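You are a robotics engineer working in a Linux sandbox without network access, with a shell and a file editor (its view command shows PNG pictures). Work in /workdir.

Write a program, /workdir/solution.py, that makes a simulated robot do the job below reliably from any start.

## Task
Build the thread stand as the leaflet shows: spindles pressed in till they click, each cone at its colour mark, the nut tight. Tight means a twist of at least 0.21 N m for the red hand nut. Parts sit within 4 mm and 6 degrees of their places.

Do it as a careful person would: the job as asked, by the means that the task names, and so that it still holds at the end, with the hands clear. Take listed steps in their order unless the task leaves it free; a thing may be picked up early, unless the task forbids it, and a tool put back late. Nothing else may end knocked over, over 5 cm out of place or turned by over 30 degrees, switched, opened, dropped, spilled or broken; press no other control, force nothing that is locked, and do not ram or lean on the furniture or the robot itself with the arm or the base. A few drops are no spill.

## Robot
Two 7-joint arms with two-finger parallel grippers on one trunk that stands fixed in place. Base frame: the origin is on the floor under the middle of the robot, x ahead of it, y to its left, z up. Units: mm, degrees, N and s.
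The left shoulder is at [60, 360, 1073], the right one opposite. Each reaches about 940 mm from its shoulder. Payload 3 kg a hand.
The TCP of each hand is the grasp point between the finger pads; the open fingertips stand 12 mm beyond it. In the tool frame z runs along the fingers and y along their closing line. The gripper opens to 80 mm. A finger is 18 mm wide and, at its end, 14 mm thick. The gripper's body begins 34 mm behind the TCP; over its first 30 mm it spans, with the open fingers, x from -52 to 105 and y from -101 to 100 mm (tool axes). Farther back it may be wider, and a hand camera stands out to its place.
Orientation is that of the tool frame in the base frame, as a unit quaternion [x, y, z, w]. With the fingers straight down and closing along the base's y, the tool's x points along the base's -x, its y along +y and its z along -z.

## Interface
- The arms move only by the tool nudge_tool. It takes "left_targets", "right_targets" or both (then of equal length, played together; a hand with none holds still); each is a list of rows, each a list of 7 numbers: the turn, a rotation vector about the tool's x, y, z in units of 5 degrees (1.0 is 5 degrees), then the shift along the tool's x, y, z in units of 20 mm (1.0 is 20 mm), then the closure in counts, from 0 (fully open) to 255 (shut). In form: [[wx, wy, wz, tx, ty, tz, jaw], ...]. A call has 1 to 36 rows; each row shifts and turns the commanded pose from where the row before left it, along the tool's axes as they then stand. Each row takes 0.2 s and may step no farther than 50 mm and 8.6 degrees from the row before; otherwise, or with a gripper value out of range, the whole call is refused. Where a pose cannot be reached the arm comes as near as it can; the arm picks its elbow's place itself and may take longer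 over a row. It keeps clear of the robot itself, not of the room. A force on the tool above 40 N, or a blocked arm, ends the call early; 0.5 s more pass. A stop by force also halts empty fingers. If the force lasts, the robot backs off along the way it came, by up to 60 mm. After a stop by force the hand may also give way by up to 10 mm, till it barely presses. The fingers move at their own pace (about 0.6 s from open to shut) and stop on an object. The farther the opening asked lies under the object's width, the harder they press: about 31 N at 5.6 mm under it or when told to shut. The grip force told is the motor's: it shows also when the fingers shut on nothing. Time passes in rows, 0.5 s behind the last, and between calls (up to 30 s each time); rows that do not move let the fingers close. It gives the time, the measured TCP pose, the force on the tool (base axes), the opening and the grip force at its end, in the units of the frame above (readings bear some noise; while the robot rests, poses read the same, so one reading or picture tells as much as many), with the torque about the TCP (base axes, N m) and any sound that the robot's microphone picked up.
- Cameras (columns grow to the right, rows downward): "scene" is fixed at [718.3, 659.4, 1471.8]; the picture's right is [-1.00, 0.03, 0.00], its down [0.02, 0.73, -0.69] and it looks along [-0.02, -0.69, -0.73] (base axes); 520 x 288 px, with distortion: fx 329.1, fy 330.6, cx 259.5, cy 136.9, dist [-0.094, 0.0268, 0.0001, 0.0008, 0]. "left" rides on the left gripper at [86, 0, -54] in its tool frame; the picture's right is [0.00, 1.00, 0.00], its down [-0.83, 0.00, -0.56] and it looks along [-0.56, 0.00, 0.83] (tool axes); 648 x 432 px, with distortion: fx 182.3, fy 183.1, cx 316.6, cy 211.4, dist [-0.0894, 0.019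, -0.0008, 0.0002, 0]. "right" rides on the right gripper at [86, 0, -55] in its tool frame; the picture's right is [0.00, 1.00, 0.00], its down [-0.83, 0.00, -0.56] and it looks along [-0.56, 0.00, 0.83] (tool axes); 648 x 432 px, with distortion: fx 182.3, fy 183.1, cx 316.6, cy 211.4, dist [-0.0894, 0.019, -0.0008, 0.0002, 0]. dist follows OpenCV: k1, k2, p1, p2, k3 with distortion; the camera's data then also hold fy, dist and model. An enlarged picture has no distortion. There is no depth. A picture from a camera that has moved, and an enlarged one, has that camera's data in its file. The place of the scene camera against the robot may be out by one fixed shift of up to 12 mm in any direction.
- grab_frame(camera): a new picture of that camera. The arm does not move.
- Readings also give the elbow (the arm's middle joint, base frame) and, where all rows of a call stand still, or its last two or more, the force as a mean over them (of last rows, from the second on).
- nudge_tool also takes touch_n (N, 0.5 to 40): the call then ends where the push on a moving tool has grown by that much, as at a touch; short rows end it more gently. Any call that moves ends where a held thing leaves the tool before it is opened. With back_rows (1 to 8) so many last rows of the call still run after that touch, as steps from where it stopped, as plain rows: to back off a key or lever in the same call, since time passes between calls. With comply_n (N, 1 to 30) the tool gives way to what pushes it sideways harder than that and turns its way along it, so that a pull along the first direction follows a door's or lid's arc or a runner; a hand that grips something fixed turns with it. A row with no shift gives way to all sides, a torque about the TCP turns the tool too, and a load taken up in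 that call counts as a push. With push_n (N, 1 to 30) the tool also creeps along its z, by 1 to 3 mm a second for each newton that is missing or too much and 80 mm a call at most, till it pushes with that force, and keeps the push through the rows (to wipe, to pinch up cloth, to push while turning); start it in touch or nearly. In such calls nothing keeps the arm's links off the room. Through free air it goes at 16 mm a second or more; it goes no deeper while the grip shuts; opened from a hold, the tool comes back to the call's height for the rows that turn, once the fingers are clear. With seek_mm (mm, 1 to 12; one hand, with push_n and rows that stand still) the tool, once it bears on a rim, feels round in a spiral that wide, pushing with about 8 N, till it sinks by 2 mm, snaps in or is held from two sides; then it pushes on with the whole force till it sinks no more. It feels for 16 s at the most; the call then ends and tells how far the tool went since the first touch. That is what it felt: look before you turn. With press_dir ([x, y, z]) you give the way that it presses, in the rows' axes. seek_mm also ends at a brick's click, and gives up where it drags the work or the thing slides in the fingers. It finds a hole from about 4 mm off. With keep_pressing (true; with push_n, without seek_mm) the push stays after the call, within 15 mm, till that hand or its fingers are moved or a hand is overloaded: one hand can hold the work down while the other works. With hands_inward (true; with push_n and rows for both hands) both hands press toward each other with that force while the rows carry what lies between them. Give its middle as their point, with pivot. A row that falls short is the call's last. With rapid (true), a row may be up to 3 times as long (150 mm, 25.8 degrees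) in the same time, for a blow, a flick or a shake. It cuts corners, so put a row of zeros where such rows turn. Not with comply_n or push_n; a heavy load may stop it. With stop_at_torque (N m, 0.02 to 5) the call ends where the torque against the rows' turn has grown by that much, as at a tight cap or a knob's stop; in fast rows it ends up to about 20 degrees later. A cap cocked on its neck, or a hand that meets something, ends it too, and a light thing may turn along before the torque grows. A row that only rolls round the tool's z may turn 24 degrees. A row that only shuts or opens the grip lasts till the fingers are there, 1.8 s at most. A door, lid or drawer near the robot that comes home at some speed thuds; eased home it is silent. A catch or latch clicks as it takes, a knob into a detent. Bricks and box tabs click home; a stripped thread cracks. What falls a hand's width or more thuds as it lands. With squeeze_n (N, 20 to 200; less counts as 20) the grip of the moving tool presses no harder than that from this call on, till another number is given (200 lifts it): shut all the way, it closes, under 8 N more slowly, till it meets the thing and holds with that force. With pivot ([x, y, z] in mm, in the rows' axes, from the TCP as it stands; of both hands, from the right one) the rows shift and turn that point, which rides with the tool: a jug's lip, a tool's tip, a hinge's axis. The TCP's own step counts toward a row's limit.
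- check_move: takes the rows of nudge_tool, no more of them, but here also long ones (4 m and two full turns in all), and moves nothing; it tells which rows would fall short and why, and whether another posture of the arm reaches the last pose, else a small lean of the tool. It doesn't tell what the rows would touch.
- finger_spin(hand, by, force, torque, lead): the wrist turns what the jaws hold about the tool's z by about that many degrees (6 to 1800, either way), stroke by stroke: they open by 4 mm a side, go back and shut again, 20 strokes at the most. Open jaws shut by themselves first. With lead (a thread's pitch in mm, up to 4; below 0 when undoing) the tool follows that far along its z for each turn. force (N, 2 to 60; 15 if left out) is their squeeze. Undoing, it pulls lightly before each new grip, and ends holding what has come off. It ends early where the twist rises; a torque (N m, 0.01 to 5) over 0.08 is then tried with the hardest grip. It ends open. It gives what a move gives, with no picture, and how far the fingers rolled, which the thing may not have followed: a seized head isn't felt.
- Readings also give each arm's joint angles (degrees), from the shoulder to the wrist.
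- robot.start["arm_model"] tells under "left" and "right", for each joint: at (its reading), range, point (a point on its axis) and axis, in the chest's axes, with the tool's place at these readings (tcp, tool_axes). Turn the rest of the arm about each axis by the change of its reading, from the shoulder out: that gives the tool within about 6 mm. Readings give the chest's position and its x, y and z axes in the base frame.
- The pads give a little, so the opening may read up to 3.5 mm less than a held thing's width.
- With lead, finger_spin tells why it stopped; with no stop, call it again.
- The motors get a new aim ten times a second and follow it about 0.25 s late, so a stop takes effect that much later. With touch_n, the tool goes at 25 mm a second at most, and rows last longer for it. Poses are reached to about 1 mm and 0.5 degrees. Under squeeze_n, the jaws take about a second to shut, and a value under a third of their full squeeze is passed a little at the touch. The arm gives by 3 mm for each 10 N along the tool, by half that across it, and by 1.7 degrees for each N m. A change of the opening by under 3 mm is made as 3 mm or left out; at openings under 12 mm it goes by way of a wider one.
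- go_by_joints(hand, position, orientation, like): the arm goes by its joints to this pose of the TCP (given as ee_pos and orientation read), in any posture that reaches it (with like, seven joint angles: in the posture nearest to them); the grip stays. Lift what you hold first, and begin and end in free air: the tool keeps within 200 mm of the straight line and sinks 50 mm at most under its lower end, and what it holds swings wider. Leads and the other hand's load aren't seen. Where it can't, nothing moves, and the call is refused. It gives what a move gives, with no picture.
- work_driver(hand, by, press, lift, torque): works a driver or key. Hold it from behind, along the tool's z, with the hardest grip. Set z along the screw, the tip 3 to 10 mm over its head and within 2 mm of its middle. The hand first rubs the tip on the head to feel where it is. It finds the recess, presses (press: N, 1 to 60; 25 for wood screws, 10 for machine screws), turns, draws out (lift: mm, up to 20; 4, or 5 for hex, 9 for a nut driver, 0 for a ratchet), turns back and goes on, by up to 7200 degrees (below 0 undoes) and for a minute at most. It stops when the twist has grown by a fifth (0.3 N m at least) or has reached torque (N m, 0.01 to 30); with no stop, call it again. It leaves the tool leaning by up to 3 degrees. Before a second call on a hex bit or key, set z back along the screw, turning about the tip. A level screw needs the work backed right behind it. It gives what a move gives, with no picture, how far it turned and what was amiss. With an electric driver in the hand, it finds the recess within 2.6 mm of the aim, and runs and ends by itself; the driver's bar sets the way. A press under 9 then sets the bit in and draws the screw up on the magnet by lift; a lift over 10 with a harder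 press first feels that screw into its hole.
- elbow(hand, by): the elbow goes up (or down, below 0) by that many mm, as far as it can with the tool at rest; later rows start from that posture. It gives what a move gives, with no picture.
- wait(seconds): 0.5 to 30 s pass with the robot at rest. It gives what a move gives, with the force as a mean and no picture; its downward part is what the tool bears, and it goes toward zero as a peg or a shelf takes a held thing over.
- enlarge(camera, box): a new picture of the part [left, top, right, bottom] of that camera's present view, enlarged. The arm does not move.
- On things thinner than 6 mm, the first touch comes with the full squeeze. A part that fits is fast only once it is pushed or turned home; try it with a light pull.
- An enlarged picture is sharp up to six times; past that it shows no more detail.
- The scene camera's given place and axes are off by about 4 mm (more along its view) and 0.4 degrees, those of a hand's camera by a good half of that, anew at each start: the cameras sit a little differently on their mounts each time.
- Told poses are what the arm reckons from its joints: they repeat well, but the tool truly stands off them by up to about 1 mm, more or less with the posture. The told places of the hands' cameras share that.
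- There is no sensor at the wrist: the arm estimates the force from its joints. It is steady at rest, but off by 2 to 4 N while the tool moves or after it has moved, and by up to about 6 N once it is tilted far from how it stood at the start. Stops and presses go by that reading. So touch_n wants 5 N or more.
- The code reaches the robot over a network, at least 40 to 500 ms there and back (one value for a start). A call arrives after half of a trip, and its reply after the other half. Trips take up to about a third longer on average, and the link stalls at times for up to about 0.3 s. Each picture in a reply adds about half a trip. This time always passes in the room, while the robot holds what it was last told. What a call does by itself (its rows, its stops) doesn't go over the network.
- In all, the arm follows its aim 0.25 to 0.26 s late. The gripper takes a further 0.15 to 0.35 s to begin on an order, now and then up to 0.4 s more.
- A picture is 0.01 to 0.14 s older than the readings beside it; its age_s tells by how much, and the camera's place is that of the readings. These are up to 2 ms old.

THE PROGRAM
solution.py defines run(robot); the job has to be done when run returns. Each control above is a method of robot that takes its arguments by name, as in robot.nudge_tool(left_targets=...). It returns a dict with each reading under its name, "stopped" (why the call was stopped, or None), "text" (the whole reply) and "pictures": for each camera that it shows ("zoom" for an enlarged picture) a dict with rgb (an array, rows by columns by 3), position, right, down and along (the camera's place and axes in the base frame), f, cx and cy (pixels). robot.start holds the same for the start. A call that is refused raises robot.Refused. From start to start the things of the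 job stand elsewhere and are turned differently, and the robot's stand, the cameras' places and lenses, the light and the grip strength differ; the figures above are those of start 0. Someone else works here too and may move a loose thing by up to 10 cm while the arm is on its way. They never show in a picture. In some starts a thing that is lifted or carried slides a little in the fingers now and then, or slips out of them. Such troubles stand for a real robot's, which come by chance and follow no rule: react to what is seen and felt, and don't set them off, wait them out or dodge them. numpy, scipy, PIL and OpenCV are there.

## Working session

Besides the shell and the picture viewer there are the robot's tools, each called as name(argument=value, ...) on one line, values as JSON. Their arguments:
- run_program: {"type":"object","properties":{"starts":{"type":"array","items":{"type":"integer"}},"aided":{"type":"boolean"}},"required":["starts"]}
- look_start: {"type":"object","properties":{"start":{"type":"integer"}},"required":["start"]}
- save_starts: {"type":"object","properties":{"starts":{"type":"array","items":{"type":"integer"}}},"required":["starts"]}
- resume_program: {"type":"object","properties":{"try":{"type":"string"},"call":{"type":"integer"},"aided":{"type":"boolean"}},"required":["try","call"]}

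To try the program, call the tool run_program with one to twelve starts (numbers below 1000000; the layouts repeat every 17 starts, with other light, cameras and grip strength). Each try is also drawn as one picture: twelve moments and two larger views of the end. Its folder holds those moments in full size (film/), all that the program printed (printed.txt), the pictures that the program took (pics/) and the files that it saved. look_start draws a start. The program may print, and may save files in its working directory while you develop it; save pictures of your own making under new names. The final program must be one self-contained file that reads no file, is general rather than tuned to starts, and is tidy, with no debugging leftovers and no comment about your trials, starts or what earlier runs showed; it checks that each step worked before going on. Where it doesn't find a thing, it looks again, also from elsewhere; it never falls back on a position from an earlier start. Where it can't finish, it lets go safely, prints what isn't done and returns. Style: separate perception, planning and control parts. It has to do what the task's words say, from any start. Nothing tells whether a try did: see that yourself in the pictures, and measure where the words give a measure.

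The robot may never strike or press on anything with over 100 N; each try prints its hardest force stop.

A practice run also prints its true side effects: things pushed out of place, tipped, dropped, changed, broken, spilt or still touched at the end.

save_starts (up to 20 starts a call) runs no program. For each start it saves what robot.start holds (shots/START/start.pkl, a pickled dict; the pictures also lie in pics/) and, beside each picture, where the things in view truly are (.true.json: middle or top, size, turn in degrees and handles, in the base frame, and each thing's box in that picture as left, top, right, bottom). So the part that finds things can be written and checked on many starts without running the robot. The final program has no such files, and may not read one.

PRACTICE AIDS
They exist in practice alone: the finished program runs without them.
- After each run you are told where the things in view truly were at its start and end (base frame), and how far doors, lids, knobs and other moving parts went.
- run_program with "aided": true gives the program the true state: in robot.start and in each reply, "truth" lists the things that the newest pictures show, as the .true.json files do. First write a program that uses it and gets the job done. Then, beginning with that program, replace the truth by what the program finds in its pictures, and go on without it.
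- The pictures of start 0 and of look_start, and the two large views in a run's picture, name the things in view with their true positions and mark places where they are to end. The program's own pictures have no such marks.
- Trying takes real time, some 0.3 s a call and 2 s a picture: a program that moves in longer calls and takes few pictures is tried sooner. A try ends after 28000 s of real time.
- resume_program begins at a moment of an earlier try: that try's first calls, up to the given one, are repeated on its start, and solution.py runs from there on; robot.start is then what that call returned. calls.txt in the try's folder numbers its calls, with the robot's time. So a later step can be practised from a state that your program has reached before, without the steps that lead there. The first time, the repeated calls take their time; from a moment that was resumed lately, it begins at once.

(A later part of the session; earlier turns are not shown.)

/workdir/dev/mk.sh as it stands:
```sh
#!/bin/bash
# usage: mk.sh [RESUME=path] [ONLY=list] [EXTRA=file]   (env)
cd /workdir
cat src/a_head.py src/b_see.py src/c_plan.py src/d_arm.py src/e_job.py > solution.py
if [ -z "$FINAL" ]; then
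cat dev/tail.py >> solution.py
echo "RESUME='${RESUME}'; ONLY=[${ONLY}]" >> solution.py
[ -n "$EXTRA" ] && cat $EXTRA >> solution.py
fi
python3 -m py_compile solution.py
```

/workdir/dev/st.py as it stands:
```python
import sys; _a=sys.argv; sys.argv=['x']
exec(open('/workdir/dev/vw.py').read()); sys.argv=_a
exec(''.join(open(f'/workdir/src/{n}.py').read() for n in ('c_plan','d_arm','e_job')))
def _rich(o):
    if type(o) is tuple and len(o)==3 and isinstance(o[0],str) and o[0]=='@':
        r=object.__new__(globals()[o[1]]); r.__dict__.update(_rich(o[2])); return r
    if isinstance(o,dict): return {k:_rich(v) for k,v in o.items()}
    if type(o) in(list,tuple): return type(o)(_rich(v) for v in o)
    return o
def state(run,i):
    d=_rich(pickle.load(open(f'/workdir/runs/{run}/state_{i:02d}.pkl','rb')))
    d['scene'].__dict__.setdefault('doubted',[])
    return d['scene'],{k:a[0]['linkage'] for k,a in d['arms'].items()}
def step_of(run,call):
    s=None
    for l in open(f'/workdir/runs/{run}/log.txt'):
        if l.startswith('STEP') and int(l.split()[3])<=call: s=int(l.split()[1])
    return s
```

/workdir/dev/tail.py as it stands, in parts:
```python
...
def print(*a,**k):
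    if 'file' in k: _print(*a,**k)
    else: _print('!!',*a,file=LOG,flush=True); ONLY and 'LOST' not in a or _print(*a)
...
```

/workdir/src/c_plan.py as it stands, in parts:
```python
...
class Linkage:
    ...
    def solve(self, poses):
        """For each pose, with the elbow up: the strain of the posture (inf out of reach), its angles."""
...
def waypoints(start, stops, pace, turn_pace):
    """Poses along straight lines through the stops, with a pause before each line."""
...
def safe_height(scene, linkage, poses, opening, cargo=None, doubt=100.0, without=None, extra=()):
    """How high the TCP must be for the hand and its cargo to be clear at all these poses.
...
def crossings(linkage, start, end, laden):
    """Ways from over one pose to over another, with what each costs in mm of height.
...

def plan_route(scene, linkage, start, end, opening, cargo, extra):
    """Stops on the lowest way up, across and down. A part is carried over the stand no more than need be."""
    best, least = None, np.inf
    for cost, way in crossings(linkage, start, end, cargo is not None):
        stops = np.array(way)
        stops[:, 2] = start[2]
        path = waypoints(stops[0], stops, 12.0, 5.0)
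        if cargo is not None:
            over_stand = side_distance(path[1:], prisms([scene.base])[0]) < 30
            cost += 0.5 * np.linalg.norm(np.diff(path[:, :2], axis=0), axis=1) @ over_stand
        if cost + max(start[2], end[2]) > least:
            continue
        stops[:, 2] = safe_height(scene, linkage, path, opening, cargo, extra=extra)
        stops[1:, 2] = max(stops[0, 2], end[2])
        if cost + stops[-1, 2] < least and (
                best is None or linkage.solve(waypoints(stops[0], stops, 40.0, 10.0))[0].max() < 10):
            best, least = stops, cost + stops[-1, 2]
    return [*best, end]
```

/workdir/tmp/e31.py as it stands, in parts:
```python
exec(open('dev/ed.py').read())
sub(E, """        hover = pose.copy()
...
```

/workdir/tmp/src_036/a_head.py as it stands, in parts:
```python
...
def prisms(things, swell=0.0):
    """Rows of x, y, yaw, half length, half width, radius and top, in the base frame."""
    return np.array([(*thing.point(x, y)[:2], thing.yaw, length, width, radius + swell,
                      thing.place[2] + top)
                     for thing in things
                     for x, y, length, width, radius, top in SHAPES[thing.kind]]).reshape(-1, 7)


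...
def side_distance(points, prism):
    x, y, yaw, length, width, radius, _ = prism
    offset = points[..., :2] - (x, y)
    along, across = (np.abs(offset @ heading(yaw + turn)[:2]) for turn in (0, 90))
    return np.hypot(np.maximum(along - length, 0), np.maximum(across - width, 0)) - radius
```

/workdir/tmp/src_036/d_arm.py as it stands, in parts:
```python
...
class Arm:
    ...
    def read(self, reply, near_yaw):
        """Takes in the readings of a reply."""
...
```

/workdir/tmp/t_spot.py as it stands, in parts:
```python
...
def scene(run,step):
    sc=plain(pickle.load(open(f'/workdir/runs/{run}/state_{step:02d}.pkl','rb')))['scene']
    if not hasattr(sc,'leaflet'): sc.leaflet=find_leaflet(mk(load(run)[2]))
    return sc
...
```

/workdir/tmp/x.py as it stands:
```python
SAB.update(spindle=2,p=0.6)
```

```bash
cd /workdir && sed -n 236,247p runs/037_start51/log.txt | cut -c1-420; sed -n 57,78p runs/037_start51/log.txt | cut -c1-200;  grep -n "!!\|NOTE\|====\|PICK" runs/037_start53/log.txt | cut -c1-200 | head -50
```

```text
    230 l [666.5 122.1 905.  -21.4  35. ] e [-0.1 -0.4  0.3  0.1  0.2] F [ 0.6 -0.7 -0.4] T -0.21 g 79.8 q25,-1  
    231 l grip 80.0 79.8 [666.4 121.6 905.3 -21.4  35.2] F [ 0.5 -0.7 -0.1] T -0.21 
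  survey 39 s3 p4 h4 c4 m1 b1 n1
NOTE fallen 40 fallen spindle [702.7 107.8 740. ] -53 0.0 q 0.72 True []
    234 l [ 700.  480. 1050.   20.   20.] e [ 0.3  0.2 -0.8  0.1 -0.1] F [ 0.4 -0.8  1.2] T -0.17 g 79.8 q10,7  
NOTE take fallen spindle Grip(side='right', lean=np.float64(0.0), behind=-0.0, above=16.0) [702.7 107.8 756.  -53.    0. ] -> fallen spindle [ 600. -400.  756.  -45.    0.] 42
    235 r grip 42.0 41.9 [ 700.  -479.9 1050.2  -20.1   20.1] F [-0.6  1.6 -1. ] T 0.17 
    236 r [702.7 107.8 776.  -53.    0. ] e [ -1.9 -16.4 274.2   0.9   0.7] F [ 0.4  0.6 -1. ] T 0.34 g 41.9 q63,27  ['right hand out of reach, approached as far as the arm can: row 18 (row 18: the arm is stretched; short by 16.0 mm and 1.0 degrees)']
!! Trying again: the hand was stopped on its way.
    237 r [ 700.8   91.4 1100.   -52.1    0.7] e [ -1.3  -0.7 -45.2   0.    0. ] F [ 1.2  0.6 -1. ] T 0.29 g 41.9 q63,26  ['right hand out of reach, approached as far as the arm can: row 2 (row 2: the arm is stretched; short by 20.0 mm and 0.0 degrees)']
NOTE posture right [9.2, 4.5, 3.2, 116.8, -9.3, 34.6, -161.2] [-0.3 -0.2  0.1  0.  -0. ]
    239 r [ 700. -480. 1050.  -20.   20.] e [-0.5 -0.4  0.4 -0.1 -0. ] F [ 0.5  0.2 -1.3] T 0.27 g 41.9 q10,-6  
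NOTE fallen 18 fallen spindle [ 700.  -281.4  750. ] 76 0.0 q 0.72 True []
NOTE take fallen spindle Grip(side='right', lean=66.0, behind=0, above=72.0) [ 705.4 -260.   766.  -284.2  -24. ] -> spindle [ 812.  -110.1  835.   -29.5   66. ] 24
    55 r grip 24 23.9 [ 661.5 -286.3  905.1    7.    35. ] F [-2.5  2.  -2.1] T 0.17 
    57 r [ 705.4 -260.   786.  -284.2  -24. ] e [ 0.3  0.3 -0.1 -0.1  0.1] F [-1.   0.5 -0.4] T 0.31 g 23.9 q58,-42  
    58 r [ 705.4 -260.   786.  -284.2  -24. ] e [ 0.2  0.3  0.1 -0.   0.1] F [-1.   0.4 -0.3] T 0.31 g 23.9 q58,-42  
    59 r [ 705.4 -260.   768.  -284.2  -24. ] e [-0.   0.  -0.5 -0.   0.1] F [-0.9  0.7  0.3] T 0.44 g 23.9 q60,-41 touch 
    60 r [ 705.4 -260.   760.  -284.2  -24. ] e [-0.1  0.3 -0.2 -0.   0.1] F [-1.1  0.9  0.3] T 0.35 g 23.9 q61,-41 touch 
    61 r [ 705.4 -260.   760.6 -284.2  -24. ] e [-0.1  0.3 -0.7 -0.   0.1] F [-1.3  0.9  0.4] T 0.36 g 23.9 q61,-41  
    62 r grip 0.0 9.1 [ 705.3 -259.7  760.  -284.3  -23.9] F [-1.2  0.9  0.6] T 0.36 
    63 r [ 705.4 -260.   805.  -284.2  -24. ] e [-0.1  0.1  0.6 -0.   0.1] F [-1.1  0.2 -1.9] T 0.33 g 8.8 q57,-44  
    66 r [ 807.7 -107.7  886.3  -29.5   66.1] e [ 0.9  0.1 -0.5 -0.1 -0.1] F [-4.2  1.5 -0.6] T 0.64 g 8.8 q58,-43  
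    67 r [ 807.7 -107.7  885.8  -29.5   66.1] e [ 0.9 -0.1  0.1 -0.1 -0. ] F [-4.1  1.5 -0.7] T 0.64 g 8.8 q58,-43  
    68 r [ 807.7 -107.7  849.3  -29.5   66.1] e [ 0.7 -0.7  0.1 -0.1 -0.1] F [-3.5  1.2 -0.7] T 0.57 g 8.8 q63,-44  
    69 r [ 807.7 -107.7  832.3  -29.5   66.1] e [ 0.6  0.5 12.2 -0.1  0.1] F [-2.7  0.9 -0.9] T 0.57 g 8.8 q64,-44 touch ["stopped in row 6 (right hand): touch; cmd lies on the row's line, as far alon
    70 r [ 807.7 -107.7  832.3  -29.5   66.1] e [ 0.3  0.6 12.1 -0.2  0.4] F [-2.9  1.4 -0.6] T 0.59 g 8.8 q64,-44 touch ["stopped in row 4 (right hand): touch; cmd lies on the row's line, as far alon
    71 r [ 807.7 -107.7  849.2  -29.5   66.1] e [ 0.5 -0.  -0.7 -0.   0.2] F [-3.5  0.8 -2. ] T 0.58 g 8.8 q64,-44  
    72 r [ 807.7 -107.7  849.3  -29.5   66.1] e [ 0.5  0.1 -0.9 -0.   0.2] F [-3.5  0.7 -2. ] T 0.58 g 8.8 q64,-44  
    73 r [ 807.7 -107.7  832.3  -29.5   66.1] e [-0.   0.3 11.9 -0.   0.2] F [-3.9  0.7 -0.5] T 0.65 g 8.8 q64,-44 touch ["stopped in row 5 (right hand): touch; cmd lies on the row's line, as far alon
    74 r [ 807.7 -107.7  832.3  -29.5   66.1] e [-0.1  0.5 11.9 -0.2  0.3] F [-3.8  0.9 -0.5] T 0.61 g 8.8 q64,-44 touch ["stopped in row 4 (right hand): touch; cmd lies on the row's line, as far alon
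    75 r [ 807.7 -107.7  849.3  -29.5   66.1] e [-0.1  0.2 -0.2 -0.   0.2] F [-3.1  0.3 -1. ] T 0.61 g 8.8 q63,-44  
    76 r [ 807.7 -107.7  886.3  -29.5   66.1] e [-0.  -0.   0.1  0.2 -0.2] F [-3.3  3.  -1.8] T 0.35 g 8.8 q59,-44  
    77 r [ 807.7 -107.7  886.4  -29.5   66.1] e [-0.  -0.   0.1  0.2 -0.2] F [-3.3  3.  -1.6] T 0.35 g 8.8 q59,-44  
22:==== ('spindle', 124.0)
23:PICK spindle [ 846.4 -415.2  745. ] Grip(side='right', lean=35, behind=0, above=76) [ 846.4 -415.2  821.    -5.    35. ] -> [771.  134.7 839.   36.5  35. ]
33:NOTE sabotage [ 712.  -310.1  966.5    3.7   35.3] 0.0
34:!! Trying again: dropped 33.
45:NOTE standing 13 spindle [ 727.3 -183.9  750. ] -40 q 0.64
52:NOTE fallen 16 fallen spindle [ 712.8 -299.4  740. ] -83 0.0 q 0.59 True []
57:NOTE fallen 18 fallen spindle [ 712.3 -299.3  740. ] -83 0.0 q 0.60 True []
58:NOTE take fallen spindle Grip(side='right', lean=np.float64(45.0), behind=-40.0, above=16.0) [ 717.  -339.   756.   -83.2   45. ] -> fallen spindle [ 700. -440.  756.  -90.   45.] 42
78:NOTE fallen 20 fallen spindle [ 699.2 -399.5  740. ] -90 0.0 q 0.64 True []
82:NOTE fallen 22 fallen spindle [ 699.4 -399.8  740. ] -90 0.0 q 0.64 True []
83:NOTE take fallen spindle Grip(side='right', lean=66.0, behind=0, above=72.0) [ 699.5 -421.8  756.   -89.8  -24. ] -> spindle [ 799.1 -111.7  835.   -28.5   66. ] 24
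114:PICK spindle [ 799.1 -111.7  763. ] Grip(side='left', lean=40, behind=0, above=76) [ 799.1 -111.7  839.   -33.5   40. ] -> [771.  134.7 839.  -18.5  40. ]
124:NOTE sabotage [ 799.8 -111.2  965.9  -33.3   40.1] 0.0
125:!! Trying again: dropped 118.
154:NOTE standing 34 spindle [ 802.  -103.2  772. ] -46 q 0.65
158:PICK spindle [803.2 -99.5 767.3] Grip(side='right', lean=35, behind=0, above=76) [803.2 -99.5 843.3  18.8  35. ] -> [771.  134.7 839.   36.5  35. ]
237:!! Trying again: the spindle does not go in.
238:NOTE put back
256:PICK spindle [803.1 -99.7 767.3] Grip(side='right', lean=35, behind=0, above=76) [803.1 -99.7 843.3  18.8  35. ] -> [771.  134.7 839.   36.5  35. ]
262:!! Trying again: the spindle is no longer where it was.
267:NOTE standing 52 spindle [804.3 -10.5 756. ] 15 q 0.67
274:NOTE fallen 55 fallen spindle [863.2 -86.8 752.2] 20 0.0 q 0.72 True []
282:NOTE fallen 58 fallen spindle [861.3 -87.8 751.2] 20 0.0 q 0.68 True []
283:NOTE take fallen spindle Grip(side='right', lean=np.float64(30.0), behind=22.0, above=16.0) [840.6 -95.3 772.8  20.   30. ] -> fallen spindle [ 638. -250.  756.    0.   30.] 42
302:NOTE fallen 60 fallen spindle [ 664.2 -248.5  740. ] 0 0.0 q 0.66 True []
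306:NOTE fallen 62 fallen spindle [ 664.  -248.2  740. ] 0 0.0 q 0.66 True []
307:NOTE take fallen spindle Grip(side='right', lean=66.0, behind=0, above=72.0) [ 686.  -248.3  756.    -0.2  -24. ] -> spindle [779.1  63.2 835.  -13.5  66. ] 24
321:!! Trying again: the spindle slipped out of the fingers.
329:NOTE fallen 65 fallen spindle [ 657.8 -248.5  740. ] 15 0.0 q 0.64 True []
339:NOTE fallen 68 fallen spindle [ 657.5 -248.5  740. ] 15 0.0 q 0.65 True []
340:NOTE take fallen spindle Grip(side='right', lean=66.0, behind=0, above=72.0) [ 678.7 -242.7  756.    15.2  -24. ] -> spindle [779.1  63.2 835.  -13.5  66. ] 24
360:PICK spindle [779.1  63.2 763. ] Grip(side='left', lean=25, behind=0, above=76) [779.1  63.2 839.  -23.5  25. ] -> [771.  134.7 839.  -18.5  25. ]
383:==== ('spindle', 52.0)
385:PICK spindle [ 852.2 -370.9  745. ] Grip(side='right', lean=25, behind=0, above=76) [ 852.2 -370.9  821.     0.    25. ] -> [779.1  63.2 839.   31.5  25. ]
409:==== ('spindle', -52.0)
410:PICK spindle [ 859.5 -326.9  745. ] Grip(side='right', lean=25, behind=0, above=76) [ 859.5 -326.9  821.     5.    25. ] -> [790.9 -40.1 839.   21.5  25. ]
435:==== ('spindle', -124.0)
436:PICK spindle [ 867.9 -282.5  745. ] Grip(side='right', lean=35, behind=0, above=76) [ 867.9 -282.5  821.    10.    35. ] -> [ 799.1 -111.7  839.    16.5   35. ]
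```

```bash
cd /workdir && cat > tmp/e32.py <<'EOF'
exec(open('dev/ed.py').read())
src=open(C).read(); i=src.index('def plan_route')
open(C,'w').write(src[:i]+'''def plan_route(scene, linkage, start, end, opening, cargo, extra):
    """Stops on the lowest way up, across and down.

    A part is carried over the stand no more than need be.
    The hand sinks as it goes across only where it could not reach over the end at its present height.
    """
    reachable = np.isfinite(linkage.solve(np.r_[end[:2], start[2], end[3:]][None])[0][0])
    level, best, least = start[2] if reachable else min(start[2], end[2]), None, np.inf
    for cost, way in crossings(linkage, start, end, cargo is not None):
        stops = np.array(way)
        stops[:, 2] = level
        path = waypoints(stops[0], stops, 12.0, 5.0)
        if cargo is not None:
            over_stand = side_distance(path[1:], prisms([scene.base])[0]) < 30
            cost += 0.5 * np.linalg.norm(np.diff(path[:, :2], axis=0), axis=1) @ over_stand
        if cost + max(level, end[2]) > least:
            continue
        height = safe_height(scene, linkage, path, opening, cargo, extra=extra)
        stops[0, 2], stops[1:, 2] = max(height, start[2]), max(height, end[2])
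        if cost + stops[-1, 2] < least and (
                best is None or linkage.solve(waypoints(stops[0], stops, 40.0, 10.0))[0].max() < 10):
            best, least = stops, cost + stops[-1, 2]
    return [*best, end]


''')
EOF
tail -c 60 src/c_plan.py | od -c | tail -3; python3 tmp/e32.py; awk 'length>110' src/*.py
cat > tmp/q5.py <<'EOF'
exec(open('/workdir/dev/st.py').read())
np.set_printoptions(precision=0,suppress=True,linewidth=200)
sc,L=state('037_start51',0)
r=plan_route(sc,L['right'],np.array([700,-480,1050,-20,20.]),np.array([702.7,107.8,776,-53,0.]),42,None,())
print(r); print(L['right'].solve(waypoints(r[0],r,40,10))[0])
EOF
python3 tmp/q5.py
```

```text
0000040   ]  \n                   r   e   t   u   r   n       [   *   b
0000060   e   s   t   ,       e   n   d   ]  \n  \n  \n
0000074
[array([ 700., -480., 1050.,  -20.,   20.]), array([703., 108., 824., -53.,   0.]), array([703., 108., 776., -53.,   0.])]
[0. 0. 0. 0. 0. 0. 0. 0. 0. 0. 0. 0. 0. 0. 0. 0. 0. 0. 4. 4. 4. 5.]
```

```bash
cd /workdir && echo "SAB.update(plate=1,holder=1,cone=1,p=0.5)" > tmp/x.py && EXTRA=tmp/x.py dev/mk.sh && cp -r src tmp/src_038
```

```text
(no output)
```

run_program(starts=[68,69,70,71,72,73,74,75,76,77,78,79], aided=true)

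```text
start 68: the program ran to its end; ended at 1372 s after 568 calls; force stops 0; side effects: none; picture: runs/038_start68/film.png
truly, at the start (base frame, mm): stand base middle [803.0, 13.0, 762.0], turned -90.0 degrees; black cone plate middle [626.0, -218.0, 745.0], turned -85.0 degrees; cone holder middle [660.0, 133.0, 757.0], turned -86.0 degrees; red thread cone middle [603.0, 299.0, 794.0], turned -64.0 degrees; black cone plate middle [636.0, -297.0, 745.0], turned -88.0 degrees; cone holder middle [709.0, 57.0, 757.0], turned -94.0 degrees; white thread cone middle [817.0, 243.0, 794.0], turned -86.0 degrees; black cone plate middle [732.0, -222.0, 745.0], turned -82.0 degrees; cone holder middle [663.0, -51.0, 757.0], turned -113.0 degrees; blue thread cone middle [832.0, 333.0, 794.0], turned -119.0 degrees; black cone plate middle [720.0, -304.0, 745.0], turned -96.0 degrees; cone holder middle [681.0, -120.0, 757.0], turned -111.0 degrees; yellow thread cone middle [684.0, 206.0, 794.0], turned -89.0 degrees; square mast middle [839.0, -237.0, 851.0], turned -98.0 degrees; thread guide bar middle [599.0, -5.0, 746.0], turned -97.0 degrees; spindle middle [833.0, -281.0, 795.0], turned -98.0 degrees
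truly, at the end (base frame, mm): stand base middle [803.0, 13.0, 762.0], turned -90.0 degrees; black cone plate middle [811.0, 137.0, 777.0], turned -55.0 degrees; red thread cone middle [812.0, 138.0, 836.0], turned -19.0 degrees; black cone plate middle [811.0, -111.0, 777.0], turned -30.0 degrees; white thread cone middle [811.0, 66.0, 836.0], turned -96.0 degrees; black cone plate middle [811.0, 65.0, 777.0], turned -45.0 degrees; blue thread cone middle [813.0, -39.0, 836.0], turned -148.0 degrees; black cone plate middle [812.0, -39.0, 777.0], turned -71.0 degrees; yellow thread cone middle [810.0, -112.0, 836.0], turned -130.0 degrees; square mast middle [811.0, 13.0, 862.0], turned -89.0 degrees; thread guide bar middle [811.0, 14.0, 952.0], turned -93.0 degrees; red hand nut middle [811.0, 13.0, 966.0], turned -146.0 degrees; pin block middle [827.0, -326.0, 752.0], turned -98.0 degrees
Trying again: dropped 128.
Trying again: dropped 225.
Trying again: dropped 313.

start 69: the program ran to its end; ended at 1736 s after 783 calls; force stops 0; side effects: none; picture: runs/038_start69/film.png
truly, at the start (base frame, mm): stand base middle [789.0, 7.0, 762.0], turned -91.0 degrees; black cone plate middle [577.0, -177.0, 745.0], turned -99.0 degrees; cone holder middle [609.0, 102.0, 757.0], turned -84.0 degrees; red thread cone middle [610.0, 306.0, 794.0], turned -113.0 degrees; black cone plate middle [623.0, -346.0, 745.0], turned -117.0 degrees; cone holder middle [682.0, 74.0, 757.0], turned -81.0 degrees; white thread cone middle [798.0, 247.0, 794.0], turned -89.0 degrees; black cone plate middle [659.0, -213.0, 745.0], turned -104.0 degrees; cone holder middle [694.0, -6.0, 757.0], turned -82.0 degrees; blue thread cone middle [767.0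, 369.0, 794.0], turned -121.0 degrees; black cone plate middle [716.0, -305.0, 745.0], turned -121.0 degrees; cone holder middle [621.0, -65.0, 757.0], turned -95.0 degrees; yellow thread cone middle [698.0, 273.0, 794.0], turned -74.0 degrees; square mast middle [826.0, -202.0, 851.0], turned -79.0 degrees; thread guide bar middle [557.0, 12.0, 746.0], turned -87.0 degrees; spindle middle [835.0, -246.0, 795.0], turned -79.0 degrees
truly, at the end (base frame, mm): stand base middle [789.0, 7.0, 762.0], turned -91.0 degrees; black cone plate middle [801.0, 131.0, 777.0], turned -65.0 degrees; red thread cone middle [802.0, 130.0, 836.0], turned 46.0 degrees; black cone plate middle [794.0, -117.0, 777.0], turned -49.0 degrees; white thread cone middle [800.0, 58.0, 836.0], turned -101.0 degrees; black cone plate middle [799.0, 59.0, 777.0], turned -66.0 degrees; blue thread cone middle [798.0, -45.0, 836.0], turned -149.0 degrees; black cone plate middle [797.0, -45.0, 777.0], turned -98.0 degrees; yellow thread cone middle [793.0, -117.0, 836.0], turned -121.0 degrees; square mast middle [797.0, 7.0, 862.0], turned -90.0 degrees; thread guide bar middle [797.0, 7.0, 952.0], turned -93.0 degrees; red hand nut middle [797.0, 7.0, 966.0], turned 24.0 degrees; pin block middle [844.0, -291.0, 752.0], turned -79.0 degrees
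Trying again: the spindle slipped out of the fingers.
Trying again: dropped 160.
Trying again: dropped 260.
Trying again: dropped 428.
Trying again: the red cone slipped out of the fingers.
Trying again: the red fallen cone slipped out of the fingers.

start 70: the program ran to its end; ended at 1248 s after 509 calls; force stops 4, the hardest at 43 N; side effects: ts holder2 is still touched; ts blue is still touched; picture: runs/038_start70/film.png
truly, at the start (base frame, mm): stand base middle [777.0, 11.0, 762.0], turned -84.0 degrees; black cone plate middle [576.0, -209.0, 745.0], turned -101.0 degrees; cone holder middle [666.0, 103.0, 757.0], turned -100.0 degrees; red thread cone middle [603.0, 319.0, 794.0], turned -85.0 degrees; black cone plate middle [617.0, -327.0, 745.0], turned -99.0 degrees; cone holder middle [635.0, 45.0, 757.0], turned -87.0 degrees; white thread cone middle [791.0, 232.0, 794.0], turned -103.0 degrees; black cone plate middle [732.0, -203.0, 745.0], turned -94.0 degrees; cone holder middle [652.0, -40.0, 757.0], turned -65.0 degrees; blue thread cone middle [716.0, 315.0, 794.0], turned -104.0 degrees; black cone plate middle [750.0, -298.0, 745.0], turned -72.0 degrees; cone holder middle [638.0, -103.0, 757.0], turned -80.0 degrees; yellow thread cone middle [694.0, 225.0, 794.0], turned -92.0 degrees; square mast middle [875.0, -238.0, 851.0], turned -99.0 degrees; thread guide bar middle [574.0, 8.0, 746.0], turned -95.0 degrees; spindle middle [868.0, -283.0, 795.0], turned -99.0 degrees
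truly, at the end (base frame, mm): stand base middle [777.0, 11.0, 762.0], turned -84.0 degrees; black cone plate middle [772.0, 136.0, 777.0], turned -79.0 degrees; cone holder middle [780.0, 64.0, 799.0], turned -100.0 degrees; red thread cone middle [603.0, 319.0, 794.0], turned -85.0 degrees; black cone plate middle [792.0, -40.0, 777.0], turned -114.0 degrees; cone holder middle [772.0, 135.0, 799.0], turned -80.0 degrees; white thread cone middle [791.0, 232.0, 794.0], turned -103.0 degrees; black cone plate middle [799.0, -111.0, 777.0], turned -23.0 degrees; cone holder middle [729.0, 351.0, 802.0], turned 20.0 degrees; blue thread cone middle [715.0, 312.0, 794.0], turned -103.0 degrees; black cone plate middle [780.0, 64.0, 777.0], turned -40.0 degrees; cone holder middle [570.0, -312.0, 757.0], turned -72.0 degrees; yellow thread cone middle [694.0, 225.0, 794.0], turned -92.0 degrees; square mast middle [875.0, -238.0, 851.0], turned -99.0 degrees; thread guide bar middle [574.0, 8.0, 746.0], turned -95.0 degrees; spindle middle [799.0, -111.0, 806.0], turned -92.0 degrees
Trying again: the fingers did not close on the plate.
Trying again: dropped 217.
Trying again: dropped 259.
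Trying again: the holder is no longer where it was.
Trying again: the holder is not where it was put.
Trying again: the holder is no longer where it was.
Trying again: the hand was stopped on its way.
Trying again: the hand was stopped on its way.
Trying again: the hand was stopped on its way.
LOST the hand was stopped on its way
<run_path>.Lost: the hand was stopped on its way

start 71: the program ran to its end; ended at 1524 s after 670 calls; force stops 0; side effects: none; picture: runs/038_start71/film.png
truly, at the start (base frame, mm): stand base middle [822.0, -2.0, 762.0], turned -96.0 degrees; black cone plate middle [579.0, -196.0, 745.0], turned -99.0 degrees; cone holder middle [711.0, 118.0, 757.0], turned -76.0 degrees; red thread cone middle [732.0, 316.0, 794.0], turned -83.0 degrees; black cone plate middle [645.0, -307.0, 745.0], turned -101.0 degrees; cone holder middle [676.0, 25.0, 757.0], turned -72.0 degrees; white thread cone middle [881.0, 247.0, 794.0], turned -69.0 degrees; black cone plate middle [751.0, -220.0, 745.0], turned -86.0 degrees; cone holder middle [681.0, -33.0, 757.0], turned -97.0 degrees; blue thread cone middle [880.0, 343.0, 794.0], turned -67.0 degrees; black cone plate middle [727.0, -315.0, 745.0], turned -94.0 degrees; cone holder middle [713.0, -129.0, 757.0], turned -91.0 degrees; yellow thread cone middle [779.0, 224.0, 794.0], turned -114.0 degrees; square mast middle [834.0, -248.0, 851.0], turned -91.0 degrees; thread guide bar middle [608.0, 19.0, 746.0], turned -84.0 degrees; spindle middle [833.0, -293.0, 795.0], turned -91.0 degrees
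truly, at the end (base frame, mm): stand base middle [822.0, -2.0, 762.0], turned -96.0 degrees; black cone plate middle [843.0, 120.0, 777.0], turned -69.0 degrees; red thread cone middle [844.0, 122.0, 836.0], turned 5.0 degrees; black cone plate middle [826.0, -55.0, 777.0], turned -76.0 degrees; white thread cone middle [837.0, 49.0, 836.0], turned -79.0 degrees; black cone plate middle [836.0, 49.0, 777.0], turned -48.0 degrees; blue thread cone middle [827.0, -55.0, 836.0], turned -98.0 degrees; black cone plate middle [819.0, -127.0, 777.0], turned -29.0 degrees; yellow thread cone middle [819.0, -127.0, 836.0], turned -134.0 degrees; square mast middle [830.0, -3.0, 862.0], turned -96.0 degrees; thread guide bar middle [830.0, -3.0, 952.0], turned -99.0 degrees; red hand nut middle [830.0, -3.0, 966.0], turned -124.0 degrees; pin block middle [832.0, -338.0, 752.0], turned -91.0 degrees
Trying again: dropped 166.
Trying again: dropped 402.

start 72: the program ran to its end; ended at 1329 s after 616 calls; force stops 0; side effects: none; picture: runs/038_start72/film.png
truly, at the start (base frame, mm): stand base middle [816.0, 12.0, 762.0], turned -101.0 degrees; black cone plate middle [647.0, -214.0, 745.0], turned -83.0 degrees; cone holder middle [653.0, 155.0, 757.0], turned -119.0 degrees; red thread cone middle [615.0, 288.0, 794.0], turned -127.0 degrees; black cone plate middle [561.0, -273.0, 745.0], turned -100.0 degrees; cone holder middle [652.0, 91.0, 757.0], turned -92.0 degrees; white thread cone middle [896.0, 255.0, 794.0], turned -89.0 degrees; black cone plate middle [729.0, -223.0, 745.0], turned -97.0 degrees; cone holder middle [636.0, -4.0, 757.0], turned -63.0 degrees; blue thread cone middle [807.0, 349.0, 794.0], turned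 -96.0 degrees; black cone plate middle [725.0, -339.0, 745.0], turned -73.0 degrees; cone holder middle [623.0, -97.0, 757.0], turned -110.0 degrees; yellow thread cone middle [732.0, 264.0, 794.0], turned -70.0 degrees; square mast middle [811.0, -208.0, 851.0], turned -74.0 degrees; thread guide bar middle [563.0, -70.0, 746.0], turned -89.0 degrees; spindle middle [824.0, -252.0, 795.0], turned -74.0 degrees
truly, at the end (base frame, mm): stand base middle [816.0, 12.0, 762.0], turned -101.0 degrees; black cone plate middle [847.0, 133.0, 777.0], turned -90.0 degrees; red thread cone middle [849.0, 135.0, 836.0], turned -93.0 degrees; black cone plate middle [834.0, 62.0, 777.0], turned -61.0 degrees; white thread cone middle [836.0, 62.0, 836.0], turned -105.0 degrees; black cone plate middle [801.0, -111.0, 777.0], turned -118.0 degrees; cone holder middle [848.0, 133.0, 799.0], turned -51.0 degrees; blue thread cone middle [816.0, -40.0, 836.0], turned -127.0 degrees; black cone plate middle [815.0, -40.0, 777.0], turned -54.0 degrees; yellow thread cone middle [803.0, -112.0, 836.0], turned -109.0 degrees; square mast middle [824.0, 11.0, 862.0], turned -12.0 degrees; thread guide bar middle [824.0, 11.0, 952.0], turned -102.0 degrees; red hand nut middle [824.0, 11.0, 966.0], turned -166.0 degrees; pin block middle [836.0, -295.0, 752.0], turned -74.0 degrees
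Trying again: dropped 145.
Trying again: dropped 236.
Trying again: dropped 328.

start 73: the program ran to its end; ended at 860 s after 375 calls; force stops 0; side effects: ts yellow is still touched; picture: runs/038_start73/film.png
truly, at the start (base frame, mm): stand base middle [779.0, 26.0, 762.0], turned -89.0 degrees; black cone plate middle [591.0, -207.0, 745.0], turned -108.0 degrees; cone holder middle [637.0, 86.0, 757.0], turned -98.0 degrees; red thread cone middle [712.0, 318.0, 794.0], turned -122.0 degrees; black cone plate middle [612.0, -326.0, 745.0], turned -71.0 degrees; cone holder middle [660.0, 24.0, 757.0], turned -96.0 degrees; white thread cone middle [843.0, 252.0, 794.0], turned -101.0 degrees; black cone plate middle [708.0, -222.0, 745.0], turned -94.0 degrees; cone holder middle [655.0, -44.0, 757.0], turned -83.0 degrees; blue thread cone middle [924.0, 318.0, 794.0], turned -71.0 degrees; black cone plate middle [770.0, -321.0, 745.0], turned -98.0 degrees; cone holder middle [623.0, -127.0, 757.0], turned -105.0 degrees; yellow thread cone middle [697.0, 235.0, 794.0], turned -94.0 degrees; square mast middle [850.0, -263.0, 851.0], turned -83.0 degrees; thread guide bar middle [559.0, 28.0, 746.0], turned -94.0 degrees; spindle middle [855.0, -308.0, 795.0], turned -83.0 degrees
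truly, at the end (base frame, mm): stand base middle [779.0, 26.0, 762.0], turned -89.0 degrees; black cone plate middle [785.0, 151.0, 777.0], turned -106.0 degrees; cone holder middle [786.0, 78.0, 799.0], turned -66.0 degrees; red thread cone middle [712.0, 318.0, 794.0], turned -122.0 degrees; black cone plate middle [789.0, -98.0, 777.0], turned -5.0 degrees; cone holder middle [785.0, 151.0, 799.0], turned -80.0 degrees; white thread cone middle [843.0, 252.0, 794.0], turned -101.0 degrees; black cone plate middle [788.0, -26.0, 777.0], turned -70.0 degrees; cone holder middle [788.0, -25.0, 799.0], turned -77.0 degrees; blue thread cone middle [924.0, 318.0, 794.0], turned -71.0 degrees; black cone plate middle [786.0, 78.0, 777.0], turned -102.0 degrees; cone holder middle [789.0, -98.0, 799.0], turned -93.0 degrees; yellow thread cone middle [585.0, -263.0, 943.0], turned 16.0 degrees; square mast middle [850.0, -263.0, 851.0], turned -83.0 degrees; thread guide bar middle [559.0, 28.0, 746.0], turned -94.0 degrees; spindle middle [790.0, -98.0, 806.0], turned -97.0 degrees
Trying again: the hand was stopped on its way.
Trying again: dropped 172.
Trying again: dropped 229.
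Trying again: dropped 320.
Trying again: the hand was stopped on its way.
Trying again: it found no way there; nothing moved.
Trying again: it found no way there; nothing moved.
Trying again: it found no way there; nothing moved.
LOST it found no way there; nothing moved
<run_path>.Lost: it found no way there; nothing moved

start 74: the program ran to its end; ended at 1397 s after 644 calls; force stops 0; side effects: none; picture: runs/038_start74/film.png
truly, at the start (base frame, mm): stand base middle [800.0, 20.0, 762.0], turned -93.0 degrees; black cone plate middle [607.0, -184.0, 745.0], turned -79.0 degrees; cone holder middle [575.0, 20.0, 757.0], turned -83.0 degrees; red thread cone middle [673.0, 363.0, 794.0], turned -62.0 degrees; black cone plate middle [598.0, -296.0, 745.0], turned -81.0 degrees; cone holder middle [680.0, 63.0, 757.0], turned -75.0 degrees; white thread cone middle [836.0, 249.0, 794.0], turned -61.0 degrees; black cone plate middle [730.0, -216.0, 745.0], turned -115.0 degrees; cone holder middle [669.0, -36.0, 757.0], turned -91.0 degrees; blue thread cone middle [791.0, 355.0, 794.0], turned -74.0 degrees; black cone plate middle [765.0, -331.0, 745.0], turned -121.0 degrees; cone holder middle [671.0, -99.0, 757.0], turned -90.0 degrees; yellow thread cone middle [727.0, 263.0, 794.0], turned -106.0 degrees; square mast middle [854.0, -234.0, 851.0], turned -89.0 degrees; thread guide bar middle [621.0, 8.0, 746.0], turned -90.0 degrees; spindle middle [855.0, -279.0, 795.0], turned -89.0 degrees
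truly, at the end (base frame, mm): stand base middle [800.0, 20.0, 762.0], turned -93.0 degrees; black cone plate middle [803.0, -105.0, 777.0], turned 9.0 degrees; red thread cone middle [814.0, 142.0, 836.0], turned -25.0 degrees; black cone plate middle [813.0, 143.0, 777.0], turned -34.0 degrees; white thread cone middle [811.0, 73.0, 836.0], turned -74.0 degrees; black cone plate middle [806.0, -32.0, 777.0], turned -98.0 degrees; blue thread cone middle [808.0, -33.0, 836.0], turned 28.0 degrees; black cone plate middle [811.0, 71.0, 777.0], turned -48.0 degrees; yellow thread cone middle [804.0, -104.0, 836.0], turned -129.0 degrees; square mast middle [808.0, 19.0, 862.0], turned -94.0 degrees; thread guide bar middle [808.0, 19.0, 952.0], turned -95.0 degrees; red hand nut middle [808.0, 19.0, 966.0], turned -163.0 degrees; pin block middle [856.0, -324.0, 752.0], turned -89.0 degrees
Trying again: dropped 131.
Trying again: dropped 252.
Trying again: dropped 361.

start 75: the program ran to its end; ended at 1321 s after 592 calls; force stops 0; side effects: none; picture: runs/038_start75/film.png
truly, at the start (base frame, mm): stand base middle [770.0, 7.0, 762.0], turned -93.0 degrees; black cone plate middle [648.0, -182.0, 745.0], turned -124.0 degrees; cone holder middle [644.0, 85.0, 757.0], turned -82.0 degrees; red thread cone middle [728.0, 332.0, 794.0], turned -107.0 degrees; black cone plate middle [591.0, -278.0, 745.0], turned -75.0 degrees; cone holder middle [640.0, 16.0, 757.0], turned -80.0 degrees; white thread cone middle [892.0, 150.0, 794.0], turned -98.0 degrees; black cone plate middle [730.0, -210.0, 745.0], turned -90.0 degrees; cone holder middle [621.0, -39.0, 757.0], turned -86.0 degrees; blue thread cone middle [814.0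, 313.0, 794.0], turned -62.0 degrees; black cone plate middle [708.0, -302.0, 745.0], turned -74.0 degrees; cone holder middle [670.0, -102.0, 757.0], turned -88.0 degrees; yellow thread cone middle [789.0, 223.0, 794.0], turned -85.0 degrees; square mast middle [808.0, -246.0, 851.0], turned -83.0 degrees; thread guide bar middle [569.0, -57.0, 746.0], turned -86.0 degrees; spindle middle [813.0, -290.0, 795.0], turned -83.0 degrees
truly, at the end (base frame, mm): stand base middle [770.0, 7.0, 762.0], turned -93.0 degrees; black cone plate middle [785.0, 130.0, 777.0], turned 40.0 degrees; red thread cone middle [785.0, 132.0, 836.0], turned -69.0 degrees; white thread cone middle [779.0, 59.0, 836.0], turned -106.0 degrees; black cone plate middle [773.0, -118.0, 777.0], turned -88.0 degrees; blue thread cone middle [777.0, -46.0, 836.0], turned -52.0 degrees; black cone plate middle [782.0, 59.0, 777.0], turned -46.0 degrees; cone holder middle [785.0, 130.0, 799.0], turned -71.0 degrees; yellow thread cone middle [773.0, -117.0, 836.0], turned -108.0 degrees; square mast middle [778.0, 6.0, 862.0], turned -94.0 degrees; thread guide bar middle [778.0, 7.0, 952.0], turned -95.0 degrees; spindle middle [785.0, 130.0, 806.0], turned -1.0 degrees; red hand nut middle [778.0, 6.0, 966.0], turned -110.0 degrees; pin block middle [818.0, -335.0, 752.0], turned -83.0 degrees
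Trying again: the plate is no longer where it was.
Trying again: dropped 138.
Trying again: dropped 247.
Trying again: dropped 340.

start 76: the program ran to its end; ended at 405 s after 160 calls; force stops 0; side effects: none; picture: runs/038_start76/film.png
truly, at the start (base frame, mm): stand base middle [811.0, 9.0, 762.0], turned -80.0 degrees; black cone plate middle [606.0, -189.0, 745.0], turned -90.0 degrees; cone holder middle [628.0, 90.0, 757.0], turned -61.0 degrees; red thread cone middle [581.0, 308.0, 794.0], turned -101.0 degrees; black cone plate middle [620.0, -304.0, 745.0], turned -83.0 degrees; cone holder middle [686.0, 49.0, 757.0], turned -78.0 degrees; white thread cone middle [839.0, 234.0, 794.0], turned -91.0 degrees; black cone plate middle [685.0, -218.0, 745.0], turned -96.0 degrees; cone holder middle [642.0, -39.0, 757.0], turned -94.0 degrees; blue thread cone middle [881.0, 317.0, 794.0], turned -78.0 degrees; black cone plate middle [736.0, -343.0, 745.0], turned -80.0 degrees; cone holder middle [623.0, -125.0, 757.0], turned -100.0 degrees; yellow thread cone middle [720.0, 243.0, 794.0], turned -79.0 degrees; square mast middle [834.0, -220.0, 851.0], turned -92.0 degrees; thread guide bar middle [563.0, -5.0, 746.0], turned -84.0 degrees; spindle middle [833.0, -265.0, 795.0], turned -92.0 degrees
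truly, at the end (base frame, mm): stand base middle [811.0, 9.0, 762.0], turned -80.0 degrees; black cone plate middle [606.0, -189.0, 745.0], turned -90.0 degrees; cone holder middle [628.0, 90.0, 757.0], turned -61.0 degrees; red thread cone middle [581.0, 308.0, 794.0], turned -101.0 degrees; black cone plate middle [620.0, -304.0, 745.0], turned -83.0 degrees; cone holder middle [686.0, 49.0, 757.0], turned -78.0 degrees; white thread cone middle [839.0, 234.0, 794.0], turned -91.0 degrees; black cone plate middle [685.0, -218.0, 745.0], turned -96.0 degrees; cone holder middle [642.0, -39.0, 757.0], turned -94.0 degrees; blue thread cone middle [881.0, 317.0, 794.0], turned -78.0 degrees; black cone plate middle [736.0, -343.0, 745.0], turned -80.0 degrees; cone holder middle [623.0, -125.0, 757.0], turned -100.0 degrees; yellow thread cone middle [720.0, 243.0, 794.0], turned -79.0 degrees; square mast middle [834.0, -220.0, 851.0], turned -92.0 degrees; thread guide bar middle [563.0, -5.0, 746.0], turned -84.0 degrees; spindle middle [919.0, -45.0, 745.0], turned -132.0 degrees
Trying again: the spindle slipped out of the fingers.
Trying again: no spindle is to be had.
Trying again: no spindle is to be had.
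Trying again: no spindle is to be had.
LOST no spindle is to be had
<run_path>.Lost: no spindle is to be had

start 77: the program ran to its end; ended at 1314 s after 623 calls; force stops 0; side effects: none; picture: runs/038_start77/film.png
truly, at the start (base frame, mm): stand base middle [797.0, 15.0, 762.0], turned -80.0 degrees; black cone plate middle [622.0, -194.0, 745.0], turned -68.0 degrees; cone holder middle [674.0, 85.0, 757.0], turned -87.0 degrees; red thread cone middle [682.0, 366.0, 794.0], turned -81.0 degrees; black cone plate middle [636.0, -345.0, 745.0], turned -72.0 degrees; cone holder middle [670.0, 18.0, 757.0], turned -83.0 degrees; white thread cone middle [813.0, 234.0, 794.0], turned -99.0 degrees; black cone plate middle [703.0, -218.0, 745.0], turned -87.0 degrees; cone holder middle [673.0, -40.0, 757.0], turned -106.0 degrees; blue thread cone middle [758.0, 347.0, 794.0], turned -96.0 degrees; black cone plate middle [718.0, -298.0, 745.0], turned -88.0 degrees; cone holder middle [668.0, -116.0, 757.0], turned -91.0 degrees; yellow thread cone middle [681.0, 233.0, 794.0], turned -98.0 degrees; square mast middle [848.0, -266.0, 851.0], turned -103.0 degrees; thread guide bar middle [601.0, 26.0, 746.0], turned -82.0 degrees; spindle middle [838.0, -310.0, 795.0], turned -103.0 degrees
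truly, at the end (base frame, mm): stand base middle [797.0, 15.0, 762.0], turned -80.0 degrees; black cone plate middle [784.0, 139.0, 777.0], turned -49.0 degrees; red thread cone middle [784.0, 138.0, 836.0], turned -31.0 degrees; black cone plate middle [826.0, -105.0, 777.0], turned -1.0 degrees; white thread cone middle [797.0, 69.0, 836.0], turned -109.0 degrees; black cone plate middle [814.0, -36.0, 777.0], turned -103.0 degrees; blue thread cone middle [814.0, -34.0, 836.0], turned -146.0 degrees; black cone plate middle [796.0, 68.0, 777.0], turned -35.0 degrees; yellow thread cone middle [825.0, -105.0, 836.0], turned -64.0 degrees; square mast middle [805.0, 16.0, 862.0], turned -80.0 degrees; thread guide bar middle [805.0, 16.0, 952.0], turned -82.0 degrees; red hand nut middle [805.0, 16.0, 966.0], turned -146.0 degrees; pin block middle [828.0, -354.0, 752.0], turned -103.0 degrees
Trying again: dropped 262.
Trying again: no yellow cone is to be had.
Trying again: dropped 309.

start 78: the program ran to its end; ended at 1380 s after 597 calls; force stops 0; side effects: none; picture: runs/038_start78/film.png
truly, at the start (base frame, mm): stand base middle [772.0, 19.0, 762.0], turned -90.0 degrees; black cone plate middle [622.0, -193.0, 745.0], turned -88.0 degrees; cone holder middle [648.0, 110.0, 757.0], turned -94.0 degrees; red thread cone middle [708.0, 324.0, 794.0], turned -99.0 degrees; black cone plate middle [619.0, -320.0, 745.0], turned -101.0 degrees; cone holder middle [641.0, 51.0, 757.0], turned -95.0 degrees; white thread cone middle [942.0, 197.0, 794.0], turned -115.0 degrees; black cone plate middle [759.0, -199.0, 745.0], turned -101.0 degrees; cone holder middle [661.0, -39.0, 757.0], turned -113.0 degrees; blue thread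 cone middle [801.0, 372.0, 794.0], turned -103.0 degrees; black cone plate middle [758.0, -345.0, 745.0], turned -116.0 degrees; cone holder middle [680.0, -122.0, 757.0], turned -93.0 degrees; yellow thread cone middle [695.0, 236.0, 794.0], turned -93.0 degrees; square mast middle [859.0, -214.0, 851.0], turned -91.0 degrees; thread guide bar middle [582.0, 26.0, 746.0], turned -88.0 degrees; spindle middle [858.0, -259.0, 795.0], turned -91.0 degrees
truly, at the end (base frame, mm): stand base middle [772.0, 19.0, 762.0], turned -90.0 degrees; black cone plate middle [779.0, 143.0, 777.0], turned -65.0 degrees; red thread cone middle [779.0, 145.0, 836.0], turned -54.0 degrees; black cone plate middle [781.0, -33.0, 777.0], turned -75.0 degrees; white thread cone middle [781.0, 72.0, 836.0], turned -125.0 degrees; black cone plate middle [781.0, -105.0, 777.0], turned -95.0 degrees; blue thread cone middle [780.0, -31.0, 836.0], turned -132.0 degrees; black cone plate middle [781.0, 71.0, 777.0], turned -85.0 degrees; yellow thread cone middle [782.0, -104.0, 836.0], turned -102.0 degrees; square mast middle [780.0, 19.0, 862.0], turned -88.0 degrees; thread guide bar middle [780.0, 19.0, 952.0], turned -92.0 degrees; red hand nut middle [780.0, 19.0, 966.0], turned -169.0 degrees; pin block middle [858.0, -304.0, 752.0], turned -91.0 degrees
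Trying again: dropped 151.
Trying again: the yellow cone slipped out of the fingers.
Trying again: dropped 358.

start 79: the program ran to its end; ended at 1562 s after 716 calls; force stops 0; side effects: none; picture: runs/038_start79/film.png
truly, at the start (base frame, mm): stand base middle [802.0, 17.0, 762.0], turned -89.0 degrees; black cone plate middle [645.0, -199.0, 745.0], turned -74.0 degrees; cone holder middle [675.0, 122.0, 757.0], turned -84.0 degrees; red thread cone middle [646.0, 316.0, 794.0], turned -114.0 degrees; black cone plate middle [598.0, -295.0, 745.0], turned -93.0 degrees; cone holder middle [688.0, 59.0, 757.0], turned -111.0 degrees; white thread cone middle [799.0, 250.0, 794.0], turned -86.0 degrees; black cone plate middle [748.0, -214.0, 745.0], turned -92.0 degrees; cone holder middle [705.0, -35.0, 757.0], turned -104.0 degrees; blue thread cone middle [750.0, 364.0, 794.0], turned -86.0 degrees; black cone plate middle [721.0, -341.0, 745.0], turned -87.0 degrees; cone holder middle [691.0, -100.0, 757.0], turned -91.0 degrees; yellow thread cone middle [693.0, 192.0, 794.0], turned -83.0 degrees; square mast middle [831.0, -198.0, 851.0], turned -75.0 degrees; thread guide bar middle [587.0, -5.0, 746.0], turned -98.0 degrees; spindle middle [842.0, -241.0, 795.0], turned -75.0 degrees
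truly, at the end (base frame, mm): stand base middle [802.0, 17.0, 762.0], turned -89.0 degrees; black cone plate middle [810.0, 141.0, 777.0], turned 76.0 degrees; red thread cone middle [809.0, 139.0, 836.0], turned -69.0 degrees; black cone plate middle [812.0, -107.0, 777.0], turned -37.0 degrees; white thread cone middle [812.0, 69.0, 836.0], turned -95.0 degrees; black cone plate middle [810.0, 69.0, 777.0], turned -65.0 degrees; blue thread cone middle [810.0, -35.0, 836.0], turned -110.0 degrees; black cone plate middle [811.0, -35.0, 777.0], turned -57.0 degrees; yellow thread cone middle [813.0, -107.0, 836.0], turned -75.0 degrees; square mast middle [810.0, 17.0, 862.0], turned -91.0 degrees; thread guide bar middle [810.0, 17.0, 952.0], turned -92.0 degrees; red hand nut middle [810.0, 17.0, 966.0], turned -123.0 degrees; pin block middle [853.0, -285.0, 752.0], turned -75.0 degrees
Trying again: the spindle slipped out of the fingers.
Trying again: dropped 152.
Trying again: dropped 272.
Trying again: the holder slipped out of the fingers.
Trying again: the holder is no longer where it was.
Trying again: dropped 392.
```

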